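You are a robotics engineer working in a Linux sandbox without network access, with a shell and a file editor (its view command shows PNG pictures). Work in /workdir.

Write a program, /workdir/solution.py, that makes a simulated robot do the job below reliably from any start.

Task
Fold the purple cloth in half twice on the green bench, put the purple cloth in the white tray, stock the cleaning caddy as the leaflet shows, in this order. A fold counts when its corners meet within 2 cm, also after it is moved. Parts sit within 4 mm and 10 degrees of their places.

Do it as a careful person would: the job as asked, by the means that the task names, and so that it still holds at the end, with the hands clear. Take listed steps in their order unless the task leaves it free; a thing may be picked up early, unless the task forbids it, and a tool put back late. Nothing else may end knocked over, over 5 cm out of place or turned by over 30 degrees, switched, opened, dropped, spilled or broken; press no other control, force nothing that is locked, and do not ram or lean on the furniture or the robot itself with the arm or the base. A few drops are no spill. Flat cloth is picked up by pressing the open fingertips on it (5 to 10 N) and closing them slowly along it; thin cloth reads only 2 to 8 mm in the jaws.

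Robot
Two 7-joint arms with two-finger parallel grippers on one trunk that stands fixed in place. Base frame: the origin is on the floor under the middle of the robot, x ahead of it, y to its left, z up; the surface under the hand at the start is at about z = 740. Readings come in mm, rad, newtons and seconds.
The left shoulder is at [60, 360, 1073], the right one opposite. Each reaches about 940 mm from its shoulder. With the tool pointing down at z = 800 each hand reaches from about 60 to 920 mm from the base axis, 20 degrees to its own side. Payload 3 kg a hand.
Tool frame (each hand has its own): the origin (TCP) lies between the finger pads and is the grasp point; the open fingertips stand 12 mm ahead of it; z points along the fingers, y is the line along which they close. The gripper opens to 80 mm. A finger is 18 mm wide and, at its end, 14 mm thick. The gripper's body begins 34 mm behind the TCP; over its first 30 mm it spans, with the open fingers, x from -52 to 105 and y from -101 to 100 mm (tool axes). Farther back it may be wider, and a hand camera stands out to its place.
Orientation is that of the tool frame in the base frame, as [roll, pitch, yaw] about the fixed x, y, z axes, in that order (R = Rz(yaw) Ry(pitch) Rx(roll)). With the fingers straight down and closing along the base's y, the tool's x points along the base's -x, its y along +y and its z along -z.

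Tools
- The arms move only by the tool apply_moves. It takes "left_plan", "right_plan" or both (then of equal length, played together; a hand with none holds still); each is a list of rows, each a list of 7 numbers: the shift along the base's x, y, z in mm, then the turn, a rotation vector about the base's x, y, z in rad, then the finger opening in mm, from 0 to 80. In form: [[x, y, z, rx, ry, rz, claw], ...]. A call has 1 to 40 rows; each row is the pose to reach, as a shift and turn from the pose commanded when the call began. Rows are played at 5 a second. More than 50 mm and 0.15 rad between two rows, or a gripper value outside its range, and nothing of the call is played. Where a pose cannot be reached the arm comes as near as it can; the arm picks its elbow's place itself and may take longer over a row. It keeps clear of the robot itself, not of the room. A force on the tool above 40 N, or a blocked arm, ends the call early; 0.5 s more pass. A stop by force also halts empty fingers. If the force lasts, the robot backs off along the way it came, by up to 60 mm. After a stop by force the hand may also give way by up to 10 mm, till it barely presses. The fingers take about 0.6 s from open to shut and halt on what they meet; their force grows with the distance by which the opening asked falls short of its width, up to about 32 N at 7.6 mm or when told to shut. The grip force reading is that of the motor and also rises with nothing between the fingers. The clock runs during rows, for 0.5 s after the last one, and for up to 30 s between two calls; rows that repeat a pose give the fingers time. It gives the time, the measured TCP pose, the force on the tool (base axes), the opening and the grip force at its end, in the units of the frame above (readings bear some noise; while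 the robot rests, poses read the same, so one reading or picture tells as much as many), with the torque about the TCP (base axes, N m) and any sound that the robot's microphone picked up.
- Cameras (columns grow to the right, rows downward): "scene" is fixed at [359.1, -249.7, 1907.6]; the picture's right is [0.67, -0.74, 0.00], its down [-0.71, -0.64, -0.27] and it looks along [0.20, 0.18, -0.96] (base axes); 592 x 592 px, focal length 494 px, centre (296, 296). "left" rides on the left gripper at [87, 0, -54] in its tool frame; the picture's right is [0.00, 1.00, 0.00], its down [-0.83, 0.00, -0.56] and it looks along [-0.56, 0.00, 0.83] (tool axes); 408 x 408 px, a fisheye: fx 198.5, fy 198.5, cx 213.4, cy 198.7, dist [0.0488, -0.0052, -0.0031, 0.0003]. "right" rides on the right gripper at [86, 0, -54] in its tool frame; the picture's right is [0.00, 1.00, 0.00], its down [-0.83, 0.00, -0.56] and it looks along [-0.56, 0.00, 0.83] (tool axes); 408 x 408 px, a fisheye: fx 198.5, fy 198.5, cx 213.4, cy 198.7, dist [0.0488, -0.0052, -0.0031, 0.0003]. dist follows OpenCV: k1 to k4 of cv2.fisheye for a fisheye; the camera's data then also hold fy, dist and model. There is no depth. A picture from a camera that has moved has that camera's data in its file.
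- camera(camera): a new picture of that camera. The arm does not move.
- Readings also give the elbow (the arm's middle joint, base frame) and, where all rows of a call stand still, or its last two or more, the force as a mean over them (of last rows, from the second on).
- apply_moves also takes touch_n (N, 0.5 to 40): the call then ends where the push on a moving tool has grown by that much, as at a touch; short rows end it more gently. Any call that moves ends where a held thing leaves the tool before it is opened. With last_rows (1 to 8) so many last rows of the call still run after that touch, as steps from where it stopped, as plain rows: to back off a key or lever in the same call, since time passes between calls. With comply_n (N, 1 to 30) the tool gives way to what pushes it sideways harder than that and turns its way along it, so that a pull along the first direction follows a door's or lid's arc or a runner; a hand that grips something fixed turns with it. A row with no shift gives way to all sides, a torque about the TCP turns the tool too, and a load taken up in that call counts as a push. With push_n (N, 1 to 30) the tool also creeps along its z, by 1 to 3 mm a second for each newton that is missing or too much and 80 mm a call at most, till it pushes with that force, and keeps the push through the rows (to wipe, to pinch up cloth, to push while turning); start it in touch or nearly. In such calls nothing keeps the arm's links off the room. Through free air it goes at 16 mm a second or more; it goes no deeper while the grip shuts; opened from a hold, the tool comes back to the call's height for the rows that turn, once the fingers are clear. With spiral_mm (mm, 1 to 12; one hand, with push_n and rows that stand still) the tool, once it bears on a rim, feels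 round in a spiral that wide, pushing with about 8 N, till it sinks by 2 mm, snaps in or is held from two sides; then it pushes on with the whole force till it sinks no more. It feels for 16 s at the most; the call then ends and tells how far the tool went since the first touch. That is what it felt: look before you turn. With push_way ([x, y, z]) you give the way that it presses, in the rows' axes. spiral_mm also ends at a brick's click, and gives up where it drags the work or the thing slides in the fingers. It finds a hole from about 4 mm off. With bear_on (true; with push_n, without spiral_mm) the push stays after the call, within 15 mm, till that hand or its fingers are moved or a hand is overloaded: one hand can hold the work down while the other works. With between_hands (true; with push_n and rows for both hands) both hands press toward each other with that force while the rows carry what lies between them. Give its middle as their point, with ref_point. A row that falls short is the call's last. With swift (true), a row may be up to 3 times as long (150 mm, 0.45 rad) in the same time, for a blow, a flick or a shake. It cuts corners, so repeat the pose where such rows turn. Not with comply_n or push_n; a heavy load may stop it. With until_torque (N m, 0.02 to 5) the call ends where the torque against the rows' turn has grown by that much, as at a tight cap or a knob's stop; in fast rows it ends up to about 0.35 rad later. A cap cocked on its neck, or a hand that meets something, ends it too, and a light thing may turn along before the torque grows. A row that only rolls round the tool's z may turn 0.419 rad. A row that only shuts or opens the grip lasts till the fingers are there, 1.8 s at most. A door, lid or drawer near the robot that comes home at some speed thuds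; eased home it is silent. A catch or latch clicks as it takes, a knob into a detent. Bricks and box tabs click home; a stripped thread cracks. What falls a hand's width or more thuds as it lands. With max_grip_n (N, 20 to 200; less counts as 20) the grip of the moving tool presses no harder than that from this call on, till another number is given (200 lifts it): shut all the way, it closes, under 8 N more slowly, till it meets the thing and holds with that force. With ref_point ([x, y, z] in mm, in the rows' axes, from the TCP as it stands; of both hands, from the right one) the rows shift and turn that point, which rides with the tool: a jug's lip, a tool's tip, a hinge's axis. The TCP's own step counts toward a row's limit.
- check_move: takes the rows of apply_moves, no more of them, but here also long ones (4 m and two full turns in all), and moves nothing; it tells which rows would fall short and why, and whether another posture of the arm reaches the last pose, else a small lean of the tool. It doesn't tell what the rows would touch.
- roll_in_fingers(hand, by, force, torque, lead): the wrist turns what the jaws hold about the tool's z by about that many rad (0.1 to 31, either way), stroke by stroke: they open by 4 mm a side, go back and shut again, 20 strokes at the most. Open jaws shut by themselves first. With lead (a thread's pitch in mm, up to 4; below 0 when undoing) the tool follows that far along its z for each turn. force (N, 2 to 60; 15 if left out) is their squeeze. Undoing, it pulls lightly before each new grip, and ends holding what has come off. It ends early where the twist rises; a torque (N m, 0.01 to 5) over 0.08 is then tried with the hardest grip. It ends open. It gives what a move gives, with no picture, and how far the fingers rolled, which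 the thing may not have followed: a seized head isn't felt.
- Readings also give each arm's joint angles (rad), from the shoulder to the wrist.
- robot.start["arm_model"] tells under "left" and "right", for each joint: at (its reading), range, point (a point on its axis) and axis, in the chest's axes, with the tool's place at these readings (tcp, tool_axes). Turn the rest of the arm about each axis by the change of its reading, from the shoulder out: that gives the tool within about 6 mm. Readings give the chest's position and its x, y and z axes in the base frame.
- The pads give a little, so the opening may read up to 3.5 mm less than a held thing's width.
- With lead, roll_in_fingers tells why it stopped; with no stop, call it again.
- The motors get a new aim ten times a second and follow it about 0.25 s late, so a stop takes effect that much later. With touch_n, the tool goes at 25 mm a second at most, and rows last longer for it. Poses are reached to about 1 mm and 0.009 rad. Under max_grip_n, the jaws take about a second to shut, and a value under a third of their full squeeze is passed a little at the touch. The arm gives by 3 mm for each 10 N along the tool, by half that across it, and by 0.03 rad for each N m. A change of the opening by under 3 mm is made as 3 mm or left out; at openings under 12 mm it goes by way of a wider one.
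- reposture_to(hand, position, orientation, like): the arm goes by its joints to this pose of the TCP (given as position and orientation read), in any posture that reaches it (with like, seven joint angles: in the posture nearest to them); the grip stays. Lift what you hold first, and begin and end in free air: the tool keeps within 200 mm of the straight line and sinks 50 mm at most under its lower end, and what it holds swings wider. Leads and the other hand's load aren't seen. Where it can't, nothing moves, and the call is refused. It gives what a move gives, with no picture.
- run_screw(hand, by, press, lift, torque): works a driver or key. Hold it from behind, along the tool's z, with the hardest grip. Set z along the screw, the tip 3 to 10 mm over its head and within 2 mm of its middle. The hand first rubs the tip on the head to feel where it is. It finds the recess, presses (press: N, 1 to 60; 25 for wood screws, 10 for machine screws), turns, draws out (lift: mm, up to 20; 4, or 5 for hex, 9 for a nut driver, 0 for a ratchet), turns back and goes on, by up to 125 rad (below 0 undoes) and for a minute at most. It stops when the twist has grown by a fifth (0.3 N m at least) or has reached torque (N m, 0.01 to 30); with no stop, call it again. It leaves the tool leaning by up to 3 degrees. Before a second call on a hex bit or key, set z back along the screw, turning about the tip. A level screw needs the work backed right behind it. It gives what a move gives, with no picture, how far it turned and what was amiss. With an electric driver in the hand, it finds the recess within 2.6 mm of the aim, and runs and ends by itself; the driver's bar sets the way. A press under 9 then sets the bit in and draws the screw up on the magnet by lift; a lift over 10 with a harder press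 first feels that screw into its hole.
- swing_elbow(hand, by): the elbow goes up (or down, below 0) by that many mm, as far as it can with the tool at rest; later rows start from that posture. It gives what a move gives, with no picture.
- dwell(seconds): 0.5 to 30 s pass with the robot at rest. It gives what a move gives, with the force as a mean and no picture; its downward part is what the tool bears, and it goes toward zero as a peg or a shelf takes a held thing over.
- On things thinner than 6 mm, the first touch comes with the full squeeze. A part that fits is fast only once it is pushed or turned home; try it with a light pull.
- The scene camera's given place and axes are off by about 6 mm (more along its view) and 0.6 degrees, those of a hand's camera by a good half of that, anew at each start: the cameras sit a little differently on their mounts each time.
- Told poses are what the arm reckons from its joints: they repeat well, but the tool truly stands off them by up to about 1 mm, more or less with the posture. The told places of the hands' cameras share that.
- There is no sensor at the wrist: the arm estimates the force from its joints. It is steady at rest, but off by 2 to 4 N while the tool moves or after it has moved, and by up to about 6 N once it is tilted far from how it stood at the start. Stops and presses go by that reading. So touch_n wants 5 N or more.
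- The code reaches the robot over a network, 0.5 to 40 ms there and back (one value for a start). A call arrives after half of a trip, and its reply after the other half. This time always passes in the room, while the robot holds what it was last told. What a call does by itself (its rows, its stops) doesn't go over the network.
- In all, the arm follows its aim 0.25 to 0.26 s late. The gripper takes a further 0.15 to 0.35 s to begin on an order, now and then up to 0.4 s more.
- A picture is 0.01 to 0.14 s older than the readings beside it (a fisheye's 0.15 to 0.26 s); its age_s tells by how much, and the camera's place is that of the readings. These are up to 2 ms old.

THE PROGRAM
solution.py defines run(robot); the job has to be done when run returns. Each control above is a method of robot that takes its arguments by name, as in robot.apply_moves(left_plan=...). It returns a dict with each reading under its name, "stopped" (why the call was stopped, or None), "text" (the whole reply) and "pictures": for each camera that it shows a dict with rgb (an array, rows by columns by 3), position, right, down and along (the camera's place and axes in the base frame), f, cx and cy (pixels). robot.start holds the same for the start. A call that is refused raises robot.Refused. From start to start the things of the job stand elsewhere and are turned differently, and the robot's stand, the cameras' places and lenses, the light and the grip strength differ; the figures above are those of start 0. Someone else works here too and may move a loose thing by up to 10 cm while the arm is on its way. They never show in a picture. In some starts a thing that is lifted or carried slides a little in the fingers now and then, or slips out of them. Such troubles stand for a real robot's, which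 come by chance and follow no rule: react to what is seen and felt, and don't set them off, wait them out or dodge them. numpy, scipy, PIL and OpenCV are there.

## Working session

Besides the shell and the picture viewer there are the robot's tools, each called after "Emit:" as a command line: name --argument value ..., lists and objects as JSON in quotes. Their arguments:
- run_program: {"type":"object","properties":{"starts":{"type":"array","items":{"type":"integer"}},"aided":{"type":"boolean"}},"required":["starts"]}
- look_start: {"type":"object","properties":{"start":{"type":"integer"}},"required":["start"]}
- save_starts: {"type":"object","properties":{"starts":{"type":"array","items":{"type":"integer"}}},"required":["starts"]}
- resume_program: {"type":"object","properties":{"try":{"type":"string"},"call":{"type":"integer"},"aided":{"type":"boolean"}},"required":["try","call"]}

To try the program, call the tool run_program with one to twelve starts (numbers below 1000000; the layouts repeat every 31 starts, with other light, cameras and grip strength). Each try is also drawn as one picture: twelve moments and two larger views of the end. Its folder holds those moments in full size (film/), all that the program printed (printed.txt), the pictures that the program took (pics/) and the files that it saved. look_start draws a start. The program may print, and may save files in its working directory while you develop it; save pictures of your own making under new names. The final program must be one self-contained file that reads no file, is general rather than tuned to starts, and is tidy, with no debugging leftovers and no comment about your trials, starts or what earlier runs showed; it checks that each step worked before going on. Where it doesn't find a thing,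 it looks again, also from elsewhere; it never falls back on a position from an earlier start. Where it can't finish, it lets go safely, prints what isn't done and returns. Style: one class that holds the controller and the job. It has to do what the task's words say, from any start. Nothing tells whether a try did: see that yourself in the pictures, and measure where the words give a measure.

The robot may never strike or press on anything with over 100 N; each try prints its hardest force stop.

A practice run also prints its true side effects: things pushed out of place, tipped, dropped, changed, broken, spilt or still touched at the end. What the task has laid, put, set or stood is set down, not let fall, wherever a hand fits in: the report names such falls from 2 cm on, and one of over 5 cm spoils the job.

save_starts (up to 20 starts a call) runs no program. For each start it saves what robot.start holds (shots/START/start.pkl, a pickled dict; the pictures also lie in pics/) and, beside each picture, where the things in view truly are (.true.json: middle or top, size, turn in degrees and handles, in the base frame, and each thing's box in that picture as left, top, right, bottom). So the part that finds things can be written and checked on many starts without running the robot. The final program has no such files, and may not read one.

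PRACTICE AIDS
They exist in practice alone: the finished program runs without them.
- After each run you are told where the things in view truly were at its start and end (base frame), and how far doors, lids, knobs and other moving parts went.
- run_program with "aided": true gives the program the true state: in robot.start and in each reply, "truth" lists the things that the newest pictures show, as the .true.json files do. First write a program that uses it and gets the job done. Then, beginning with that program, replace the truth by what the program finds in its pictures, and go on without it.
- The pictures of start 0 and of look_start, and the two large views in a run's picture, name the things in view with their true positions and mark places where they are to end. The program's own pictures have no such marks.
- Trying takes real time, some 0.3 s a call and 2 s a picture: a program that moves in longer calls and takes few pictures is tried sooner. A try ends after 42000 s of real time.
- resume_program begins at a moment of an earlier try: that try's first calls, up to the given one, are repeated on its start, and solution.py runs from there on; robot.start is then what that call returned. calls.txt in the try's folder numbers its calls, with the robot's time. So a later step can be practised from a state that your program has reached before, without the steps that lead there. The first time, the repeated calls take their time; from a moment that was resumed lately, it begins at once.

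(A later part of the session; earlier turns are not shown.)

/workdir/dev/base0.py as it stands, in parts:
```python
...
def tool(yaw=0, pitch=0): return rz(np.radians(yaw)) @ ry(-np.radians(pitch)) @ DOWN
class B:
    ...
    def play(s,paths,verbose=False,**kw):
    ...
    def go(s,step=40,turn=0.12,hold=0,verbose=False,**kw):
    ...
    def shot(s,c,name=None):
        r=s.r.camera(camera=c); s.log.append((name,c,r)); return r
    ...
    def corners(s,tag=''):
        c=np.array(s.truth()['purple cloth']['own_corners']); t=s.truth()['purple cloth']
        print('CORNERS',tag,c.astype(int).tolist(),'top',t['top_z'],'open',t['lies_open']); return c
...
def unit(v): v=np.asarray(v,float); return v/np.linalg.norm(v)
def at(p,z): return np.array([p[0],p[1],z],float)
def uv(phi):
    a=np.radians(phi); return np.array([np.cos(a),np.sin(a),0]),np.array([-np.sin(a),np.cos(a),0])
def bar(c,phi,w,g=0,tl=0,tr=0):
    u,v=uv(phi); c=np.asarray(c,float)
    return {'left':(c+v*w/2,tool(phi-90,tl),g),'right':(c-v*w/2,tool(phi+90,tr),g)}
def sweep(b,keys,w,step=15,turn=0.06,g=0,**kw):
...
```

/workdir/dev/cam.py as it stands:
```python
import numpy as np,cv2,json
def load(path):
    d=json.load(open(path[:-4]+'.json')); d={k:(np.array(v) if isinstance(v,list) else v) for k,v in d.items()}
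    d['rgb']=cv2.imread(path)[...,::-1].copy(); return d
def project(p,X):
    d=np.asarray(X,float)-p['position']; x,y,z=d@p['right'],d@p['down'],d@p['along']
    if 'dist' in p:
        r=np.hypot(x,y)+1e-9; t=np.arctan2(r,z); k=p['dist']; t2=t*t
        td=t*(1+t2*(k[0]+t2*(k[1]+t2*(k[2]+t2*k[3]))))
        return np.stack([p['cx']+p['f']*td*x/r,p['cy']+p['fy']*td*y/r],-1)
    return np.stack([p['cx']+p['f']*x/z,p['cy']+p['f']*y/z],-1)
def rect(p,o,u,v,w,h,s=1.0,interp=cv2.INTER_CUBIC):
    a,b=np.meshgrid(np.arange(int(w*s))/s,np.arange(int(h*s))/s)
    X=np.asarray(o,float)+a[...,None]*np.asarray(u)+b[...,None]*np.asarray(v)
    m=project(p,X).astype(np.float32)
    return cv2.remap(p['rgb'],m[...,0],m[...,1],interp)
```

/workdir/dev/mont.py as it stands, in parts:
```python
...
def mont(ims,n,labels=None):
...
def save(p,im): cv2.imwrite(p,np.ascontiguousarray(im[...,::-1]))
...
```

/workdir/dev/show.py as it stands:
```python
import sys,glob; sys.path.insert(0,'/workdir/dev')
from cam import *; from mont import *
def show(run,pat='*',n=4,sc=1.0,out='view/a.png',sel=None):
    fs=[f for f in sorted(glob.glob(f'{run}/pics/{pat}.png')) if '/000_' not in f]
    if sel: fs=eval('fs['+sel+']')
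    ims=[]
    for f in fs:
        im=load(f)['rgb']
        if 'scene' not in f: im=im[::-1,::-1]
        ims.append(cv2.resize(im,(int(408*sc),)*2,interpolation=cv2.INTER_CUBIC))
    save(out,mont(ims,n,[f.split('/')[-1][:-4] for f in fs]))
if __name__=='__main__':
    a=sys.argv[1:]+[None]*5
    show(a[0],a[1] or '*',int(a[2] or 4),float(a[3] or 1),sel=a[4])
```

Emit:
resume_program --try "008_start0" --call 48 --aided true

```text
start 0: the program ran to its end; ended at 61 s after 10 calls; force stops 0; side effects: sc cloth is still touched; picture: runs/010_start0/film.png
truly, at the start (base frame, mm): purple cloth middle [683.0, -84.0, 741.0], its own corners [[472.0, 55.0, 741.0], [542.0, -293.0, 741.0], [891.0, -219.0, 741.0], [823.0, 120.0, 741.0]], 100% lying open; green bench top [797.0, 283.0, 740.0], turned -90.0 degrees; tray top [625.0, -454.0, 744.0], turned -109.0 degrees; teal mister middle [757.0, 320.0, 794.0], turned -142.0 degrees; red dust blower middle [660.0, 394.0, 799.0], turned 12.0 degrees; yellow lens brush middle [721.0, 376.0, 792.0], turned -72.0 degrees; blue swab tube middle [675.0, 146.0, 781.0], turned 41.0 degrees; orange squeegee middle [726.0, 232.0, 771.0], turned -53.0 degrees; white mister cap middle [857.0, 288.0, 753.0], turned 81.0 degrees; cleaning caddy middle [547.0, 288.0, 757.0], turned -90.0 degrees; brass thumb nut middle [599.0, 538.0, 753.0], turned -90.0 degrees; brass thumb nut middle [547.0, 578.0, 753.0], turned -90.0 degrees
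truly, at the end (base frame, mm): purple cloth middle [654.0, -110.0, 763.0], its own corners [[491.0, -62.0, 796.0], [715.0, -278.0, 798.0], [730.0, -283.0, 741.0], [507.0, -44.0, 782.0]], 45% lying open; green bench top [797.0, 283.0, 740.0], turned -90.0 degrees; tray top [625.0, -454.0, 744.0], turned -109.0 degrees; teal mister middle [757.0, 320.0, 794.0], turned -142.0 degrees; red dust blower middle [660.0, 394.0, 799.0], turned 12.0 degrees; yellow lens brush middle [721.0, 376.0, 792.0], turned -72.0 degrees; blue swab tube middle [675.0, 146.0, 781.0], turned 41.0 degrees; orange squeegee middle [726.0, 232.0, 771.0], turned -53.0 degrees; white mister cap middle [857.0, 288.0, 753.0], turned 81.0 degrees; white tray middle [625.0, -454.0, 755.0], turned -109.0 degrees; cleaning caddy middle [547.0, 288.0, 757.0], turned -90.0 degrees
CORNERS  [[489, -29, 743], [723, -293, 741], [734, -284, 741], [488, -28, 741]] top 756.0 open 0.49
  t47.0 right pos [730.1, -237.9, 849.5] err [-0.6 -0.6 -0.5] F [-0.4, -0.7, 0.3] gap 48.4 0.1 
  t50.7 left pos [528.9, -26.2, 851.0] err [-0.1  1.2  1. ] F [-0.4, -1.5, -0.6] gap 32.4 0.0 
  t52.5 left pos [529.1, -27.6, 760.4] err [ 0.1 -0.2  0.4] F [-0.5, -0.8, 0.3] gap 32.4 0.1 
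  t52.5 right pos [730.5, -237.7, 759.7] err [-0.2 -0.4 -0.3] F [1.0, -1.5, 0.9] gap 48.4 0.1 
  t54.8 left pos [530.0, -28.2, 754.5] err [ 1.  -0.8 -5.5] F [-0.6, -1.2, 6.7] gap 32.0 0.0 
  t54.8 right pos [731.3, -236.7, 754.0] err [ 0.6  0.6 -6. ] F [0.5, -0.2, 7.1] gap 47.2 0.0 
  t59.3 left pos [533.3, -31.3, 754.7] err [ 3.3 -3.1  0.2] F [9.8, -8.1, 8.5] gap 3.1 31.6 
  t59.3 right pos [728.9, -233.1, 754.1] err [-2.4  3.6  0.1] F [-6.9, 6.0, 8.0] gap 2.3 31.6 
CORNERS  [[490, -61, 746], [724, -275, 755], [726, -273, 741], [502, -38, 741]] top 765.0 open 0.47
  t60.9 left pos [535.9, -34.2, 808.1] err [-4.3  4.3 -6.6] F [1.9, -1.8, -2.7] gap 3.1 31.9 
  t60.9 right pos [723.5, -230.6, 811.4] err [ 1.5 -4.7 -2.7] F [0.4, -0.4, -0.4] gap 2.3 31.5 
CORNERS  [[491, -62, 796], [715, -278, 798], [730, -283, 741], [508, -44, 782]] top 818.0 open 0.45
```

```bash
cd /workdir; python3 dev/show.py $(ls -d runs/*|tail -1) '*' 4 1.1
```

```text
(no output)
```

View /workdir/view/a.png

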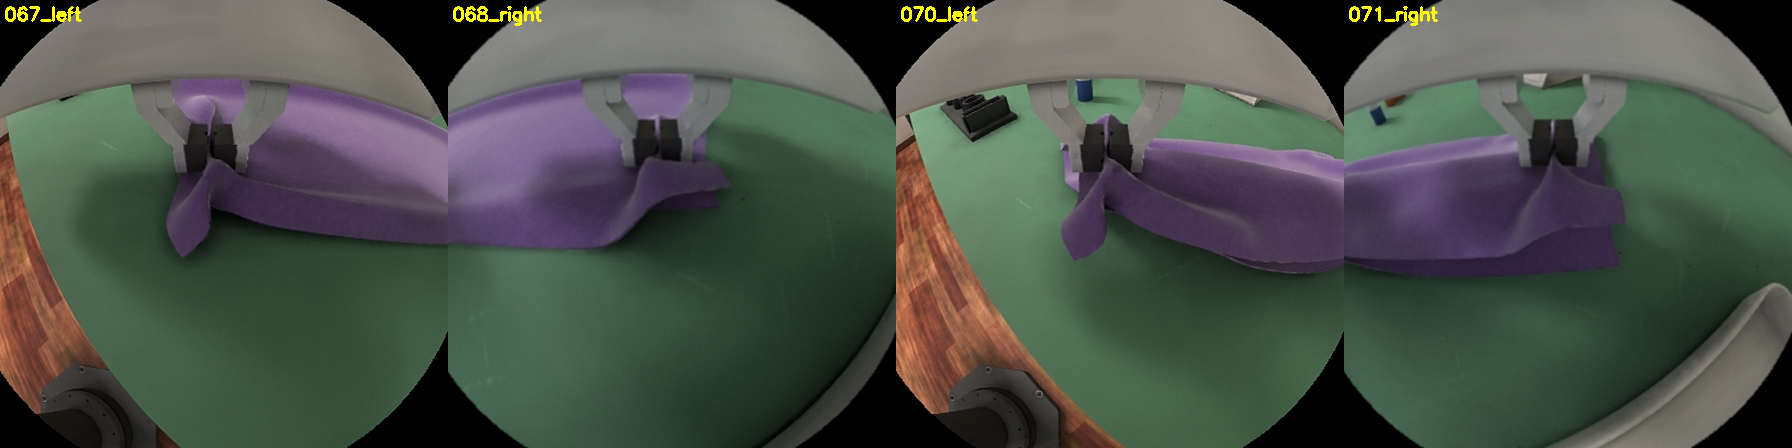

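```bash
cd /workdir; cat >> dev/base0.py <<'E'
def squeeze(b,G0,G1,force,n=10,settle=4):
    if settle: b.play({h:[(b.cmd[h][0],b.cmd[h][1],G0[h])]*settle for h in G0},push_n=force)
    b.play({h:[(b.cmd[h][0]+b.cmd[h][1][:,0]*0.6*(i%2),b.cmd[h][1],x) for i,x in enumerate(list(np.linspace(G0[h],G1[h],n+1)[1:])+[G1[h]])] for h in G0},push_n=force)
def both(x): return {'left':x,'right':x}
def up(b,dz,hands=('left','right'),step=15): b.go(step=step,**{h:(b.cmd[h][0]+[0,0,dz],) for h in hands})
E
cat > dev/e8.py <<'E'
def run(robot):
    b=B(robot)
    NL,NR,FR,FL=b.corners()
    v=unit(NL-NR); yaw=np.degrees(np.arctan2(-v[0],v[1])); u,v=uv(yaw)
    g=28; ins=24
    pl=NL+u*ins-v*22; pr=NR+u*ins+v*22
    b.go(left=(at(pl,950),tool(yaw-90),g),right=(at(pr,950),tool(yaw+90),g))
    b.go(left=(at(pl,760),),right=(at(pr,760),))
    squeeze(b,both(g),both(0),7); b.corners()
    c=(b.cmd['left'][0]+b.cmd['right'][0])/2; w=np.linalg.norm(b.cmd['left'][0]-b.cmd['right'][0])
    phi=70; U,V=uv(phi); A=np.array([475,-110,740.]); m=A-V*177
    sweep(b,[[*c,yaw,0,0],[*(c+u*20+[0,0,60]),yaw,0,0],[*at(c+u*90,1105),yaw,0,0]],w,step=25); b.corners()
    sweep(b,[[*at(c+u*90,1105),yaw,0,0],[*at(m-U*15,1105),phi,0,0]],w); b.corners()
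    sweep(b,[[*at(m-U*15,1105),phi,0,0],[*at(m,1075),phi,0,0],[*at(m+U*50,1020),phi,0,-12],[*at(m+U*175,900),phi,0,-30]],w,step=12); NL,NR,FR,FL=b.corners()
    b.shot('left');b.shot('right')
    v=unit(FL-FR); ph=np.degrees(np.arctan2(-v[0],v[1])); U2,V2=uv(ph); e=(FL+FR)/2
    sweep(b,[[*at(m+U*175,900),phi,0,-30],[*at(e+U2*110,860),ph,0,-15],[*at(e+U2*45,800),ph,0,0],[*at(e+U2*17,772),ph,0,0],[*at(e+U2*ins,759),ph,0,0]],w,step=10); b.corners()
    b.shot('left');b.shot('right')
    squeeze(b,both(0),both(g),5); b.corners()
    b.shot('left');b.shot('right')
    up(b,50); b.corners()
    b.shot('left');b.shot('right')
    up(b,100,step=40)
E
cat dev/base0.py dev/e8.py > solution.py
```

```text
(no output)
```

Emit:
run_program --starts '[0]' --aided true

```text
start 0: the program crashed; ended at 17 s after 6 calls; force stops 0; side effects: sc cloth is still touched; picture: runs/011_start0/film.png
truly, at the start (base frame, mm): purple cloth middle [683.0, -84.0, 741.0], its own corners [[472.0, 55.0, 741.0], [542.0, -293.0, 741.0], [891.0, -219.0, 741.0], [823.0, 120.0, 741.0]], 100% lying open; green bench top [797.0, 283.0, 740.0], turned -90.0 degrees; tray top [625.0, -454.0, 744.0], turned -109.0 degrees; teal mister middle [757.0, 320.0, 794.0], turned -142.0 degrees; red dust blower middle [660.0, 394.0, 799.0], turned 12.0 degrees; yellow lens brush middle [721.0, 376.0, 792.0], turned -72.0 degrees; blue swab tube middle [675.0, 146.0, 781.0], turned 41.0 degrees; orange squeegee middle [726.0, 232.0, 771.0], turned -53.0 degrees; white mister cap middle [857.0, 288.0, 753.0], turned 81.0 degrees; cleaning caddy middle [547.0, 288.0, 757.0], turned -90.0 degrees; brass thumb nut middle [599.0, 538.0, 753.0], turned -90.0 degrees; brass thumb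 nut middle [547.0, 578.0, 753.0], turned -90.0 degrees
truly, at the end (base frame, mm): purple cloth middle [678.0, -83.0, 745.0], its own corners [[517.0, 65.0, 802.0], [525.0, -279.0, 741.0], [879.0, -231.0, 741.0], [819.0, 118.0, 741.0]], 96% lying open; green bench top [797.0, 283.0, 740.0], turned -90.0 degrees; tray top [625.0, -454.0, 744.0], turned -109.0 degrees; teal mister middle [757.0, 320.0, 794.0], turned -142.0 degrees; red dust blower middle [660.0, 394.0, 799.0], turned 12.0 degrees; yellow lens brush middle [721.0, 376.0, 792.0], turned -72.0 degrees; blue swab tube middle [675.0, 146.0, 781.0], turned 41.0 degrees; orange squeegee middle [726.0, 232.0, 771.0], turned -53.0 degrees; white mister cap middle [857.0, 288.0, 753.0], turned 81.0 degrees; white tray middle [625.0, -454.0, 755.0], turned -109.0 degrees; cleaning caddy middle [547.0, 288.0, 757.0], turned -90.0 degrees
20, 741]] top 750.0 open 1.0
  t3.5 left pos [500.1, 37.6, 949.9] err [ 0.2 -0.6 -0.1] F [1.1, -1.8, 0.9] gap 27.7 0.1 
  t3.5 right pos [561.1, -266.6, 950.2] err [-0.1  0.1  0.2] F [-0.1, 0.2, 0.2] gap 27.7 0.1 
  t5.0 left pos [500.0, 38.0, 759.9] err [ 0.1 -0.2 -0.1] F [0.2, -0.7, -0.7] gap 27.7 0.1 
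  t5.0 right pos [561.5, -266.0, 760.0] err [0.3 0.7 0. ] F [-0.1, -0.4, -0.2] gap 27.7 0.1 
  t6.3 left pos [500.5, 37.9, 753.9] err [ 0.6 -0.3 -6.1] F [-3.5, -1.6, 9.0] gap 27.7 0.1 
  t6.3 right pos [561.7, -266.2, 753.4] err [ 0.5  0.5 -6.6] F [-2.5, -0.8, 9.6] gap 27.7 0.1 
  t15.7 left pos [500.5, 37.7, 753.9] err [ 0.  -0.2  0. ] F [-1.9, -1.4, 6.5] gap 8.6 23.6 
  t15.7 right pos [561.8, -266.7, 753.5] err [ 0.1 -0.5  0.1] F [0.9, 0.0, 6.2] gap 8.2 31.5 
CORNERS  [[491, 55, 741], [551, -291, 741], [882, -229, 741], [819, 118, 741]] top 751.0 open 0.98
  t16.9 left pos [521.1, 42.7, 815.5] err [ -67.7  -12.8 -289.5] F [-0.2, -0.5, -1.9] gap 8.2 22.9 stopped in row 4 (right hand): the held thing left the tool; the commanded pose is now the measured one
  t16.9 right pos [582.0, -262.1, 816.5] err [ -68.   -13.1 -288.5] F [-0.2, -0.3, 0.3] gap 0.0 0.0 stopped in row 4 (right hand): the held thing left the tool; the commanded pose is now the measured one
      ['stopped in row 4 (right hand): the held thing left the tool; the commanded pose is now the measured one']
CORNERS  [[517, 65, 802], [525, -279, 741], [879, -231, 741], [819, 118, 741]] top 813.0 open 0.96
Traceback (most recent call last):
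  File "solution.py", line 95, in run
    sweep(b,[[*at(c+u*90,1105),yaw,0,0],[*at(m-U*15,1105),phi,0,0]],w); b.corners()
    ~~~~~^^^^^^^^^^^^^^^^^^^^^^^^^^^^^^^^^^^^^^^^^^^^^^^^^^^^^^^^^^^^^
  File "solution.py", line 69, in sweep
    return b.play(P,**kw)
           ~~~~~~^^^^^^^^
  File "solution.py", line 20, in play
    s.st=s.r.apply_moves(**{h+'_plan':s.rows(h,p[a:a+40]) for h,p in paths.items()},**kw)
         ~~~~~~~~~~~~~~~^^^^^^^^^^^^^^^^^^^^^^^^^^^^^^^^^^^^^^^^^^^^^^^^^^^^^^^^^^^^^^^^^
Refused: row 1 steps farther than a row can; nothing moved
```

```bash
cd /workdir; python3 dev/show.py $(ls -d runs/*|tail -1) '*' 4 1.1; tail -2 $(ls -d runs/*|tail -1)/calls.txt
```

```text
4 15.7 s apply_moves
5 16.9 s apply_movesTraceback (most recent call last):
  File "/workdir/dev/show.py", line 14, in <module>
    show(a[0],a[1] or '*',int(a[2] or 4),float(a[3] or 1),sel=a[4])
    ~~~~^^^^^^^^^^^^^^^^^^^^^^^^^^^^^^^^^^^^^^^^^^^^^^^^^^^^^^^^^^^
  File "/workdir/dev/show.py", line 11, in show
    save(out,mont(ims,n,[f.split('/')[-1][:-4] for f in fs]))
             ~~~~^^^^^^^^^^^^^^^^^^^^^^^^^^^^^^^^^^^^^^^^^^^
  File "/workdir/dev/mont.py", line 3, in mont
    h=max(i.shape[0] for i in ims); w=max(i.shape[1] for i in ims)
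ValueError: max() iterable argument is empty
```

View /workdir/view/a.png

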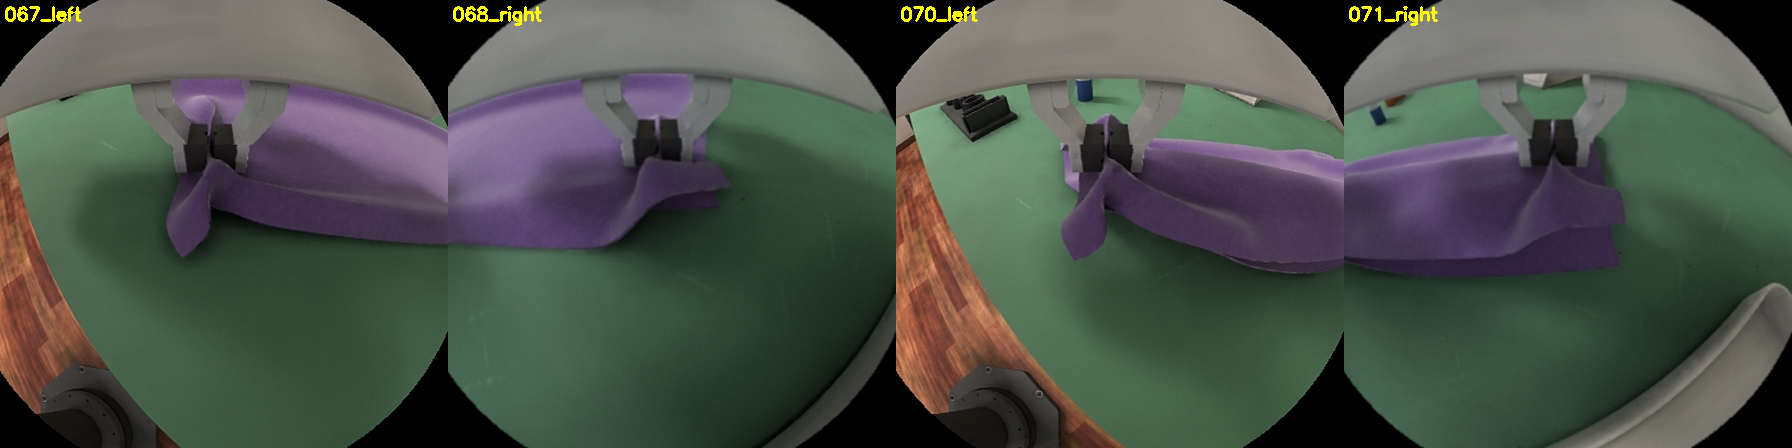

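```bash
cd /workdir; python3 - <<'E'
s=open('dev/base0.py').read()
a=s.index('def squeeze'); e=s.index('def both')
s=s[:a]+'''def squeeze(b,G0,G1,force,n=None,settle=4):
    if n is None: n=int(min(abs(G0[h]-G1[h]) for h in G0)//5)
    if settle: b.play({h:[(b.cmd[h][0],b.cmd[h][1],G0[h])]*settle for h in G0},push_n=force)
    b.play({h:[(b.cmd[h][0],b.cmd[h][1],x) for i,x in enumerate(list(np.linspace(G0[h],G1[h],n+1)[1:])+[G1[h]])] for h in G0},push_n=force)
'''+s[e:]
open('dev/base0.py','w').write(s)
E
sed -i 's/g=28; ins=24/g=40; ins=28/; s/U2\*17,772/U2*22,772/' dev/e8.py
cat dev/base0.py dev/e8.py > solution.py
```

```text
(no output)
```

Emit:
run_program --starts '[0]' --aided true

```text
start 0: the program ran to its end; ended at 38 s after 20 calls; force stops 0; side effects: none; picture: runs/012_start0/film.png
truly, at the start (base frame, mm): purple cloth middle [683.0, -84.0, 741.0], its own corners [[472.0, 55.0, 741.0], [542.0, -293.0, 741.0], [891.0, -219.0, 741.0], [823.0, 120.0, 741.0]], 100% lying open; green bench top [797.0, 283.0, 740.0], turned -90.0 degrees; tray top [625.0, -454.0, 744.0], turned -109.0 degrees; teal mister middle [757.0, 320.0, 794.0], turned -142.0 degrees; red dust blower middle [660.0, 394.0, 799.0], turned 12.0 degrees; yellow lens brush middle [721.0, 376.0, 792.0], turned -72.0 degrees; blue swab tube middle [675.0, 146.0, 781.0], turned 41.0 degrees; orange squeegee middle [726.0, 232.0, 771.0], turned -53.0 degrees; white mister cap middle [857.0, 288.0, 753.0], turned 81.0 degrees; cleaning caddy middle [547.0, 288.0, 757.0], turned -90.0 degrees; brass thumb nut middle [599.0, 538.0, 753.0], turned -90.0 degrees; brass thumb nut middle [547.0, 578.0, 753.0], turned -90.0 degrees
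truly, at the end (base frame, mm): purple cloth middle [676.0, -97.0, 743.0], its own corners [[483.0, -112.0, 742.0], [815.0, -234.0, 743.0], [815.0, -232.0, 741.0], [483.0, -108.0, 741.0]], 48% lying open; green bench top [797.0, 283.0, 740.0], turned -90.0 degrees; tray top [625.0, -454.0, 744.0], turned -109.0 degrees; teal mister middle [757.0, 320.0, 794.0], turned -142.0 degrees; red dust blower middle [660.0, 394.0, 799.0], turned 12.0 degrees; yellow lens brush middle [721.0, 376.0, 792.0], turned -72.0 degrees; blue swab tube middle [675.0, 146.0, 781.0], turned 41.0 degrees; orange squeegee middle [726.0, 232.0, 771.0], turned -53.0 degrees; white mister cap middle [857.0, 288.0, 753.0], turned 81.0 degrees; white tray middle [625.0, -454.0, 755.0], turned -109.0 degrees; cleaning caddy middle [547.0, 288.0, 757.0], turned -90.0 degrees; leaflet middle [994.0, 174.0, 873.0], turned -90.0 degrees
1 
  t6.5 right pos [565.7, -265.5, 753.5] err [ 0.6  0.4 -6.5] F [-2.1, -0.7, 8.9] gap 40.2 0.0 
  t13.8 left pos [505.3, 38.6, 753.9] err [1.3 0.1 0. ] F [-1.2, -1.0, 8.4] gap 3.1 4.6 
  t13.8 right pos [565.9, -265.3, 753.5] err [0.2 0.2 0. ] F [1.1, 0.0, 7.2] gap 2.3 32.3 
CORNERS  [[488, 57, 741], [555, -289, 741], [875, -226, 741], [807, 119, 741]] top 756.0 open 0.94
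  t17.3 left pos [592.0, 57.0, 1100.7] err [-1.3  0.7 -4.3] F [0.6, -2.6, -3.3] gap 2.7 3.5 
  t17.3 right pos [653.2, -247.9, 1102.2] err [-1.2 -0.4 -2.8] F [-0.6, 0.1, -0.7] gap 2.3 32.1 
CORNERS  [[581, 77, 1074], [647, -272, 1077], [661, -267, 775], [567, 64, 775]] top 1104.0 open 0.07
  t21.5 left pos [490.0, -131.8, 1105.6] err [-0.6 -0.2  0.6] F [0.7, 0.1, -0.3] gap 2.7 3.9 
  t21.5 right pos [781.8, -238.2, 1105.1] err [ 0.  -0.6  0.1] F [-0.8, 0.1, -0.4] gap 2.3 32.8 
CORNERS  [[469, -130, 1078], [800, -255, 1079], [803, -237, 779], [468, -154, 780]] top 1107.0 open 0.07
  t27.0 left pos [556.3, 47.0, 900.5] err [0.7 0.1 0.5] F [2.4, -1.9, -1.1] gap 2.7 4.6 
  t27.0 right pos [846.1, -58.3, 899.9] err [-0.7  0.8 -0.1] F [-2.1, 0.6, -0.2] gap 2.3 32.1 
CORNERS  [[535, 47, 875], [867, -83, 891], [815, -231, 741], [482, -108, 741]] top 913.0 open 0.53
  t32.1 left pos [513.0, -89.7, 759.9] err [ 0.1 -0.2  0.9] F [-0.4, -3.0, -0.4] gap 2.7 3.6 
  t32.1 right pos [804.1, -197.3, 759.7] err [ 0.6 -0.4  0.7] F [-1.1, 0.1, -0.5] gap 2.3 32.0 
CORNERS  [[489, -96, 743], [819, -220, 743], [815, -231, 741], [483, -108, 741]] top 766.0 open 0.47
  t33.4 left pos [513.0, -90.2, 754.8] err [ 0.1 -0.7 -4.2] F [-2.2, 0.0, 5.5] gap 2.7 4.0 
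  t33.4 right pos [804.7, -196.9, 754.3] err [ 1.2  0.  -4.7] F [-2.7, -0.1, 6.2] gap 2.3 32.0 
  t35.9 left pos [512.7, -90.8, 754.8] err [-0.3 -0.6  0. ] F [-2.0, -1.1, 4.8] gap 39.8 0.1 
  t35.9 right pos [804.6, -196.6, 754.4] err [-0.1  0.3  0.1] F [-1.6, 0.1, 5.4] gap 40.2 0.0 
CORNERS  [[483, -112, 742], [816, -234, 743], [816, -231, 741], [483, -108, 741]] top 757.0 open 0.48
  t37.2 left pos [512.3, -89.9, 802.3] err [-0.4  0.9 -2.5] F [-0.1, -1.4, -2.4] gap 40.6 0.0 
  t37.2 right pos [804.4, -196.8, 801.2] err [-0.2 -0.2 -3.2] F [0.3, -0.5, -0.2] gap 40.6 0.0 
CORNERS  [[483, -112, 742], [815, -234, 743], [815, -232, 741], [483, -108, 741]] top 758.0 open 0.48
  t38.3 left pos [513.0, -89.5, 901.8] err [ 0.3  1.3 -3. ] F [-0.4, -0.4, -1.1] gap 40.6 0.1 
  t38.3 right pos [803.9, -196.8, 900.6] err [-0.5  0.  -0.6] F [0.1, -0.8, 0.3] gap 40.6 0.1
```

```bash
cd /workdir; python3 dev/show.py $(ls -d runs/*|tail -1) '*' 4 1.1; tail -2 $(ls -d runs/*|tail -1)/calls.txt
```

```text
19 37.2 s camera
20 38.3 s apply_moves
```

View /workdir/view/a.png

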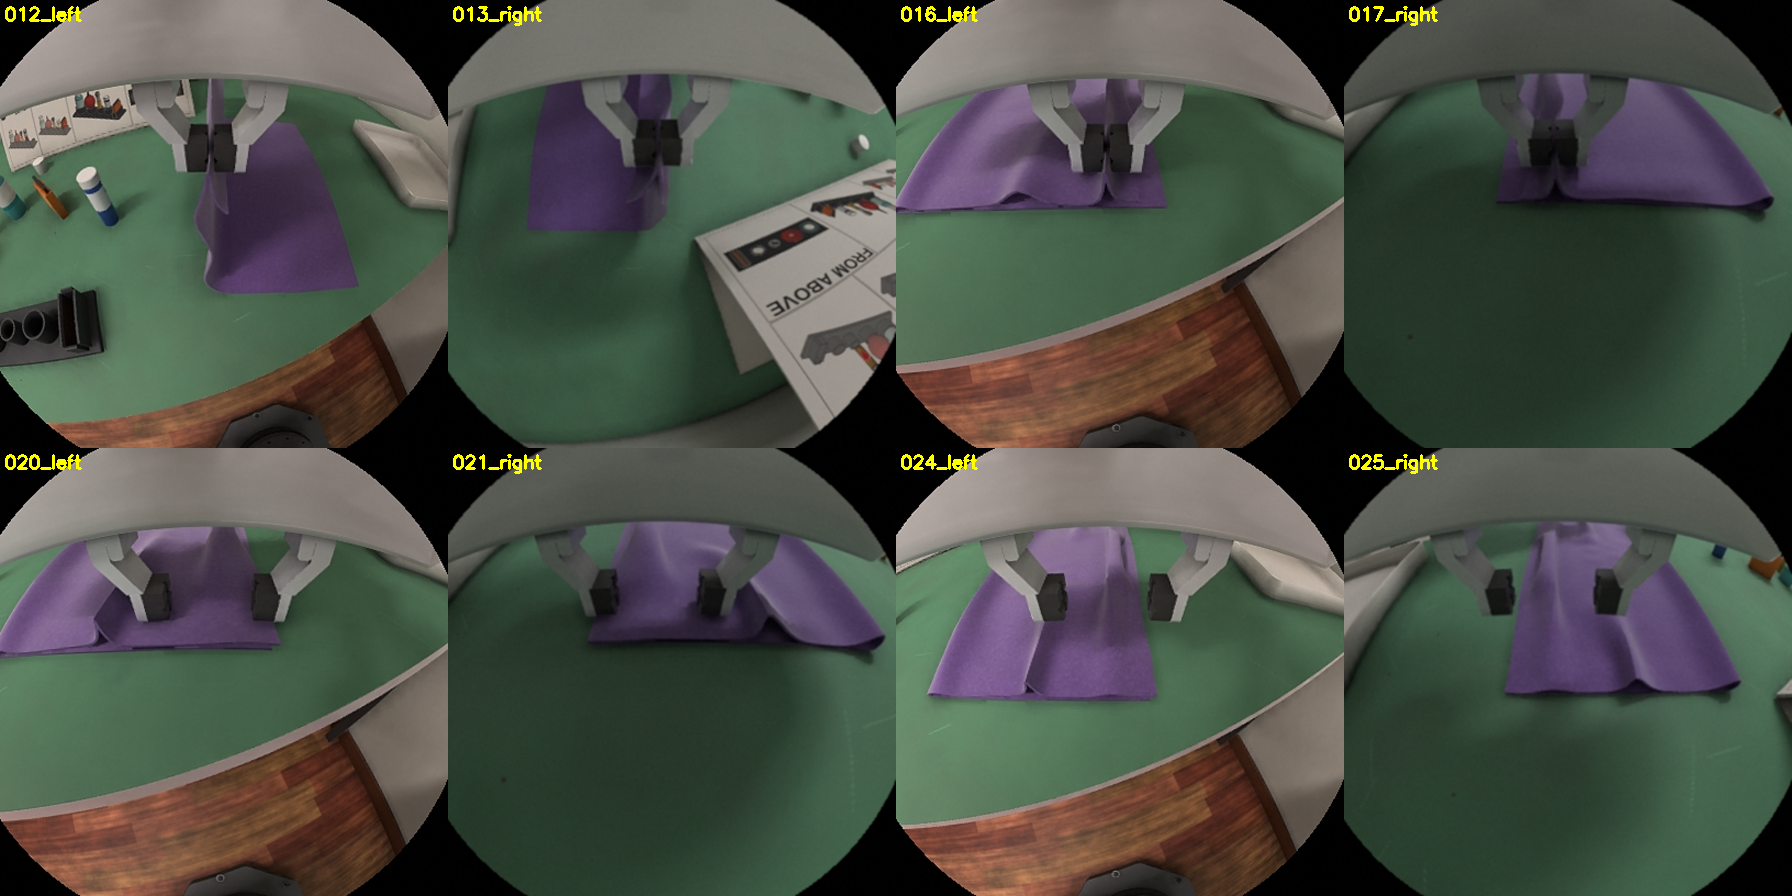

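```bash
cd /workdir; python3 - <<'E'
s=open('dev/base0.py').read()
a=s.index('def squeeze'); e=s.index('def both')
s=s[:a]+'''def squeeze(b,G0,G1,force,step=6,settle=4,shift=None):
    if settle: b.play({h:[(b.cmd[h][0],b.cmd[h][1],G0[h])]*settle for h in G0},push_n=force)
    n=max(1,int((min(abs(G0[h]-G1[h]) for h in G0)-12)//step))
    P={}
    for h in G0:
        if G1[h]==0: gs=list(np.linspace(G0[h],12,n+1)[1:])+[0,0]
        else: gs=list(np.linspace(12,G1[h],n+1))+[G1[h]]
        d=np.zeros(3) if shift is None else shift[h]
        P[h]=[(b.cmd[h][0]+d*(x-G0[h])/(G1[h]-G0[h]),b.cmd[h][1],x) for x in gs]
    b.play(P,push_n=force)
'''+s[e:]
open('dev/base0.py','w').write(s)
E
cat > dev/e9.py <<'E'
def run(robot):
    b=B(robot)
    a1,b1,b0,a0=b.corners()
    U=unit(b0-a0); ph=np.degrees(np.arctan2(U[1],U[0])); U,V=uv(ph)
    g=40; ins=30; W=166
    T=bar(at(a0+V*W/2+U*ins,900),ph,W-44,g)
    b.go(left=T['left']); b.go(right=T['right'])
    b.go(**bar(at(a0+V*W/2+U*ins,762),ph,W-44,g))
    squeeze(b,both(g),both(0),8); b.corners(); b.shot('left'); b.shot('right')
    b.go(left=(b.cmd['left'][0]+U*20+[0,0,80],),right=(b.cmd['right'][0]+U*20+[0,0,80],),step=15); b.corners(); b.shot('left'); b.shot('right')
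E
cat dev/base0.py dev/e9.py > solution.py
```

```text
(no output)
```

Emit:
resume_program --try "012_start0" --call 20 --aided true

```text
start 0: the program ran to its end; ended at 52 s after 10 calls; force stops 0; side effects: sc cloth is still touched; picture: runs/013_start0/film.png
truly, at the start (base frame, mm): purple cloth middle [683.0, -84.0, 741.0], its own corners [[472.0, 55.0, 741.0], [542.0, -293.0, 741.0], [891.0, -219.0, 741.0], [823.0, 120.0, 741.0]], 100% lying open; green bench top [797.0, 283.0, 740.0], turned -90.0 degrees; tray top [625.0, -454.0, 744.0], turned -109.0 degrees; teal mister middle [757.0, 320.0, 794.0], turned -142.0 degrees; red dust blower middle [660.0, 394.0, 799.0], turned 12.0 degrees; yellow lens brush middle [721.0, 376.0, 792.0], turned -72.0 degrees; blue swab tube middle [675.0, 146.0, 781.0], turned 41.0 degrees; orange squeegee middle [726.0, 232.0, 771.0], turned -53.0 degrees; white mister cap middle [857.0, 288.0, 753.0], turned 81.0 degrees; cleaning caddy middle [547.0, 288.0, 757.0], turned -90.0 degrees; brass thumb nut middle [599.0, 538.0, 753.0], turned -90.0 degrees; brass thumb nut middle [547.0, 578.0, 753.0], turned -90.0 degrees
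truly, at the end (base frame, mm): purple cloth middle [671.0, -91.0, 759.0], its own corners [[520.0, -124.0, 807.0], [792.0, -234.0, 741.0], [804.0, -226.0, 741.0], [492.0, -63.0, 741.0]], 43% lying open; green bench top [797.0, 283.0, 740.0], turned -90.0 degrees; tray top [625.0, -454.0, 744.0], turned -109.0 degrees; teal mister middle [757.0, 320.0, 794.0], turned -142.0 degrees; red dust blower middle [660.0, 394.0, 799.0], turned 12.0 degrees; yellow lens brush middle [721.0, 376.0, 792.0], turned -72.0 degrees; blue swab tube middle [675.0, 146.0, 781.0], turned 41.0 degrees; orange squeegee middle [726.0, 232.0, 771.0], turned -53.0 degrees; white mister cap middle [857.0, 288.0, 753.0], turned 81.0 degrees; cleaning caddy middle [547.0, 288.0, 757.0], turned -90.0 degrees; white tray middle [625.0, -454.0, 755.0], turned -109.0 degrees; leaflet middle [994.0, 174.0, 873.0], turned -90.0 degrees
CORNERS  [[483, -112, 742], [815, -234, 743], [815, -232, 741], [483, -108, 741]] top 758.0 open 0.48
  t41.6 left pos [560.8, 15.9, 900.4] err [-0.7 -0.5  0.4] F [-1.9, -2.9, -1.1] gap 40.6 0.1 
  t45.4 right pos [518.4, -98.7, 900.8] err [-0.4 -0.8  0.8] F [0.6, -0.7, -0.2] gap 40.6 0.1 
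  t46.7 left pos [560.8, 15.7, 762.4] err [-0.7 -0.7  0.4] F [0.6, -0.5, 0.4] gap 40.6 0.1 
  t46.7 right pos [518.5, -98.4, 762.8] err [-0.3 -0.5  0.8] F [0.2, -0.8, 0.4] gap 40.6 0.1 
  t48.0 left pos [560.6, 16.0, 755.5] err [-0.9 -0.4 -6.5] F [-0.2, -0.8, 2.8] gap 40.6 0.1 
  t48.0 right pos [518.6, -98.4, 754.4] err [-0.2 -0.5 -7.6] F [-1.2, -2.0, 8.5] gap 40.6 0.3 
  t50.7 left pos [561.5, 15.5, 754.8] err [ 0.9 -0.5 -0.7] F [-1.0, -0.1, 7.5] gap 2.3 31.8 
  t50.7 right pos [519.4, -97.2, 754.5] err [0.8 1.2 0.1] F [0.6, -0.3, 7.1] gap 2.3 31.6 
CORNERS  [[498, -115, 743], [794, -235, 741], [806, -227, 741], [489, -105, 741]] top 760.0 open 0.46
  t52.4 left pos [579.5, 9.3, 831.0] err [-0.7  0.8 -3.8] F [-1.2, -1.1, -2.9] gap 2.3 32.6 
  t52.4 right pos [537.6, -105.3, 831.4] err [-0.5 -1.1 -3.1] F [-1.0, -1.2, 0.4] gap 2.3 32.1 
CORNERS  [[520, -124, 807], [792, -234, 741], [804, -226, 741], [492, -63, 741]] top 834.0 open 0.43
```

```bash
cd /workdir; python3 dev/show.py $(ls -d runs/*|tail -1) '*' 4 1.1; tail -2 $(ls -d runs/*|tail -1)/calls.txt
```

```text
29 52.4 s camera
30 52.5 s camera
```

View /workdir/view/a.png

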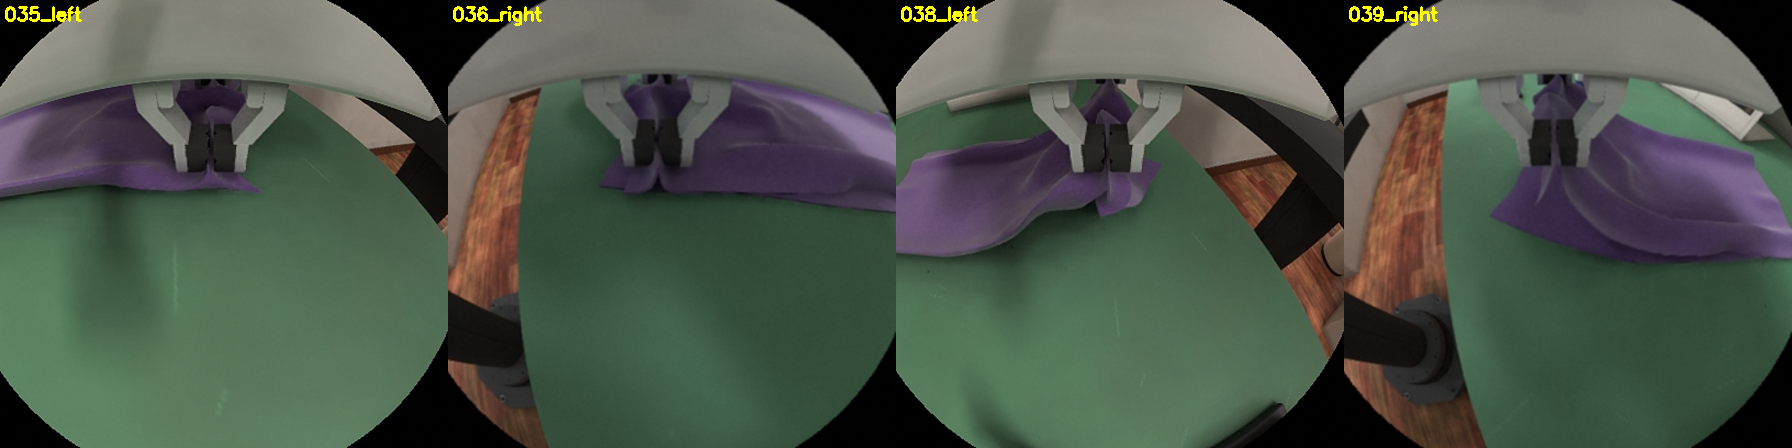

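```bash
cd /workdir; cat > dev/e10.py <<'E'
def run(robot):
    b=B(robot); b.gap=both(40)
    a1,b1,b0,a0=b.corners()
    U=unit(b0-a0); g=40
    b.play({h:[(b.cmd[h][0],b.cmd[h][1],g)]*8 for h in b.cmd},push_n=F)
    gs=[x for x in list(np.arange(g-STEP,11.9,-STEP))+[0] for _ in range(REP)]+[0]
    b.play({h:[(b.cmd[h][0]+U*PIN*(g-x)/2,b.cmd[h][1],x) for x in gs] for h in b.cmd},push_n=F)
    b.corners(); b.shot('right')
    b.go(left=(b.cmd['left'][0]+U*10+[0,0,45],),right=(b.cmd['right'][0]+U*10+[0,0,45],),step=15); b.corners()
E
cat > dev/mk.sh <<'E'
#!/bin/bash
# mk.sh script "params"
cd /workdir; (cat dev/base0.py; echo "$2"; cat dev/$1.py) > solution.py
E
chmod +x dev/mk.sh; dev/mk.sh e10 "F=8;STEP=3.5;REP=3;PIN=0"
```

```text
(no output)
```

Emit:
resume_program --try "013_start0" --call 23 --aided true

```text
start 0: the program ran to its end; ended at 65 s after 4 calls; force stops 0; side effects: sc cloth is still touched; picture: runs/014_start0/film.png
truly, at the start (base frame, mm): purple cloth middle [683.0, -84.0, 741.0], its own corners [[472.0, 55.0, 741.0], [542.0, -293.0, 741.0], [891.0, -219.0, 741.0], [823.0, 120.0, 741.0]], 100% lying open; green bench top [797.0, 283.0, 740.0], turned -90.0 degrees; tray top [625.0, -454.0, 744.0], turned -109.0 degrees; teal mister middle [757.0, 320.0, 794.0], turned -142.0 degrees; red dust blower middle [660.0, 394.0, 799.0], turned 12.0 degrees; yellow lens brush middle [721.0, 376.0, 792.0], turned -72.0 degrees; blue swab tube middle [675.0, 146.0, 781.0], turned 41.0 degrees; orange squeegee middle [726.0, 232.0, 771.0], turned -53.0 degrees; white mister cap middle [857.0, 288.0, 753.0], turned 81.0 degrees; cleaning caddy middle [547.0, 288.0, 757.0], turned -90.0 degrees; brass thumb nut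 middle [599.0, 538.0, 753.0], turned -90.0 degrees; brass thumb nut middle [547.0, 578.0, 753.0], turned -90.0 degrees
truly, at the end (base frame, mm): purple cloth middle [669.0, -91.0, 749.0], its own corners [[511.0, -122.0, 770.0], [794.0, -234.0, 741.0], [808.0, -224.0, 741.0], [480.0, -87.0, 741.0]], 45% lying open; green bench top [797.0, 283.0, 740.0], turned -90.0 degrees; tray top [625.0, -454.0, 744.0], turned -109.0 degrees; teal mister middle [757.0, 320.0, 794.0], turned -142.0 degrees; red dust blower middle [660.0, 394.0, 799.0], turned 12.0 degrees; yellow lens brush middle [721.0, 376.0, 792.0], turned -72.0 degrees; blue swab tube middle [675.0, 146.0, 781.0], turned 41.0 degrees; orange squeegee middle [726.0, 232.0, 771.0], turned -53.0 degrees; white mister cap middle [857.0, 288.0, 753.0], turned 81.0 degrees; cleaning caddy middle [547.0, 288.0, 757.0], turned -90.0 degrees; white tray middle [625.0, -454.0, 755.0], turned -109.0 degrees; leaflet middle [994.0, 174.0, 873.0], turned -90.0 degrees
CORNERS  [[484, -112, 742], [814, -234, 743], [814, -232, 741], [483, -107, 741]] top 758.0 open 0.48
  t49.3 left pos [561.1, 15.6, 754.8] err [ 0.   0.  -7.8] F [-0.5, 0.4, 3.7] gap 40.2 0.1 
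  t49.3 right pos [518.9, -97.9, 754.4] err [ 0.5  0.4 -8.5] F [-1.3, -2.0, 8.3] gap 40.6 0.1 
  t63.4 left pos [561.4, 15.4, 754.8] err [ 0.3 -0.2  0. ] F [-2.1, -1.0, 6.9] gap 3.9 4.6 
  t63.4 right pos [519.1, -97.3, 754.6] err [0.2 0.6 0.2] F [0.1, -0.3, 7.5] gap 3.1 3.6 
CORNERS  [[497, -115, 743], [794, -234, 741], [808, -224, 741], [489, -105, 741]] top 762.0 open 0.45
  t64.7 left pos [570.3, 13.2, 795.4] err [-0.5  1.3 -4.4] F [-0.3, -1.2, -1.7] gap 2.3 32.3 
  t64.7 right pos [527.3, -102.0, 796.0] err [-1.2 -1.2 -3.6] F [-0.2, 0.0, 0.1] gap 2.3 32.0 
CORNERS  [[511, -122, 770], [794, -234, 741], [808, -224, 741], [480, -87, 741]] top 798.0 open 0.45
```

```bash
cd /workdir; dev/mk.sh e10 "F=20;STEP=3.5;REP=1;PIN=0"
```

```text
(no output)
```

Emit:
resume_program --try "013_start0" --call 23 --aided true

```text
start 0: the program ran to its end; ended at 54 s after 4 calls; force stops 0; side effects: sc cloth is still touched; picture: runs/015_start0/film.png
truly, at the start (base frame, mm): purple cloth middle [683.0, -84.0, 741.0], its own corners [[472.0, 55.0, 741.0], [542.0, -293.0, 741.0], [891.0, -219.0, 741.0], [823.0, 120.0, 741.0]], 100% lying open; green bench top [797.0, 283.0, 740.0], turned -90.0 degrees; tray top [625.0, -454.0, 744.0], turned -109.0 degrees; teal mister middle [757.0, 320.0, 794.0], turned -142.0 degrees; red dust blower middle [660.0, 394.0, 799.0], turned 12.0 degrees; yellow lens brush middle [721.0, 376.0, 792.0], turned -72.0 degrees; blue swab tube middle [675.0, 146.0, 781.0], turned 41.0 degrees; orange squeegee middle [726.0, 232.0, 771.0], turned -53.0 degrees; white mister cap middle [857.0, 288.0, 753.0], turned 81.0 degrees; cleaning caddy middle [547.0, 288.0, 757.0], turned -90.0 degrees; brass thumb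 nut middle [599.0, 538.0, 753.0], turned -90.0 degrees; brass thumb nut middle [547.0, 578.0, 753.0], turned -90.0 degrees
truly, at the end (base frame, mm): purple cloth middle [669.0, -90.0, 749.0], its own corners [[511.0, -120.0, 766.0], [800.0, -228.0, 741.0], [805.0, -224.0, 741.0], [482.0, -80.0, 741.0]], 44% lying open; green bench top [797.0, 283.0, 740.0], turned -90.0 degrees; tray top [625.0, -454.0, 744.0], turned -109.0 degrees; teal mister middle [757.0, 320.0, 794.0], turned -142.0 degrees; red dust blower middle [660.0, 394.0, 799.0], turned 12.0 degrees; yellow lens brush middle [721.0, 376.0, 792.0], turned -72.0 degrees; blue swab tube middle [675.0, 146.0, 781.0], turned 41.0 degrees; orange squeegee middle [726.0, 232.0, 771.0], turned -53.0 degrees; white mister cap middle [857.0, 288.0, 753.0], turned 81.0 degrees; cleaning caddy middle [547.0, 288.0, 757.0], turned -90.0 degrees; white tray middle [625.0, -454.0, 755.0], turned -109.0 degrees; leaflet middle [994.0, 174.0, 873.0], turned -90.0 degrees
CORNERS  [[484, -112, 742], [814, -234, 743], [814, -232, 741], [483, -107, 741]] top 758.0 open 0.48
  t48.8 left pos [562.4, 15.1, 754.5] err [ 1.3 -0.5 -8.1] F [-1.9, 2.3, 19.9] gap 40.2 0.5 
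  t48.8 right pos [520.3, -97.3, 754.1] err [ 1.9  1.  -8.8] F [-0.9, -4.0, 20.7] gap 39.4 0.0 
  t52.3 left pos [562.6, 14.0, 754.7] err [ 0.2 -1.1  0.2] F [-2.2, -1.3, 19.4] gap 3.5 31.6 
  t52.3 right pos [520.4, -95.7, 754.3] err [0.1 1.6 0.2] F [-2.0, -0.5, 22.2] gap 2.3 32.0 
CORNERS  [[501, -110, 741], [800, -228, 741], [805, -224, 741], [498, -106, 740]] top 767.0 open 0.44
  t53.6 left pos [570.3, 12.6, 791.1] err [-1.7  2.1 -8.6] F [-1.0, -1.2, -4.6] gap 3.1 31.8 
  t53.6 right pos [527.4, -101.8, 789.7] err [-2.4 -2.6 -9.6] F [0.2, -0.6, 0.6] gap 2.3 32.1 
CORNERS  [[511, -120, 766], [800, -228, 741], [805, -224, 741], [482, -80, 741]] top 794.0 open 0.44
```

```bash
cd /workdir; python3 - <<'E'
import sys,glob; sys.path.insert(0,'dev')
from cam import *; from mont import *
fs=[sorted(glob.glob(f'runs/{r}_start0/pics/*_right.png'))[-1] for r in ('014','015')]
ims=[cv2.resize(load(f)['rgb'][::-1,::-1][70:230,90:330],None,fx=3.5,fy=3.5,interpolation=cv2.INTER_CUBIC) for f in fs]
save('view/a.png',mont(ims,2,[f[5:8] for f in fs]))
E
```

```text
(no output)
```

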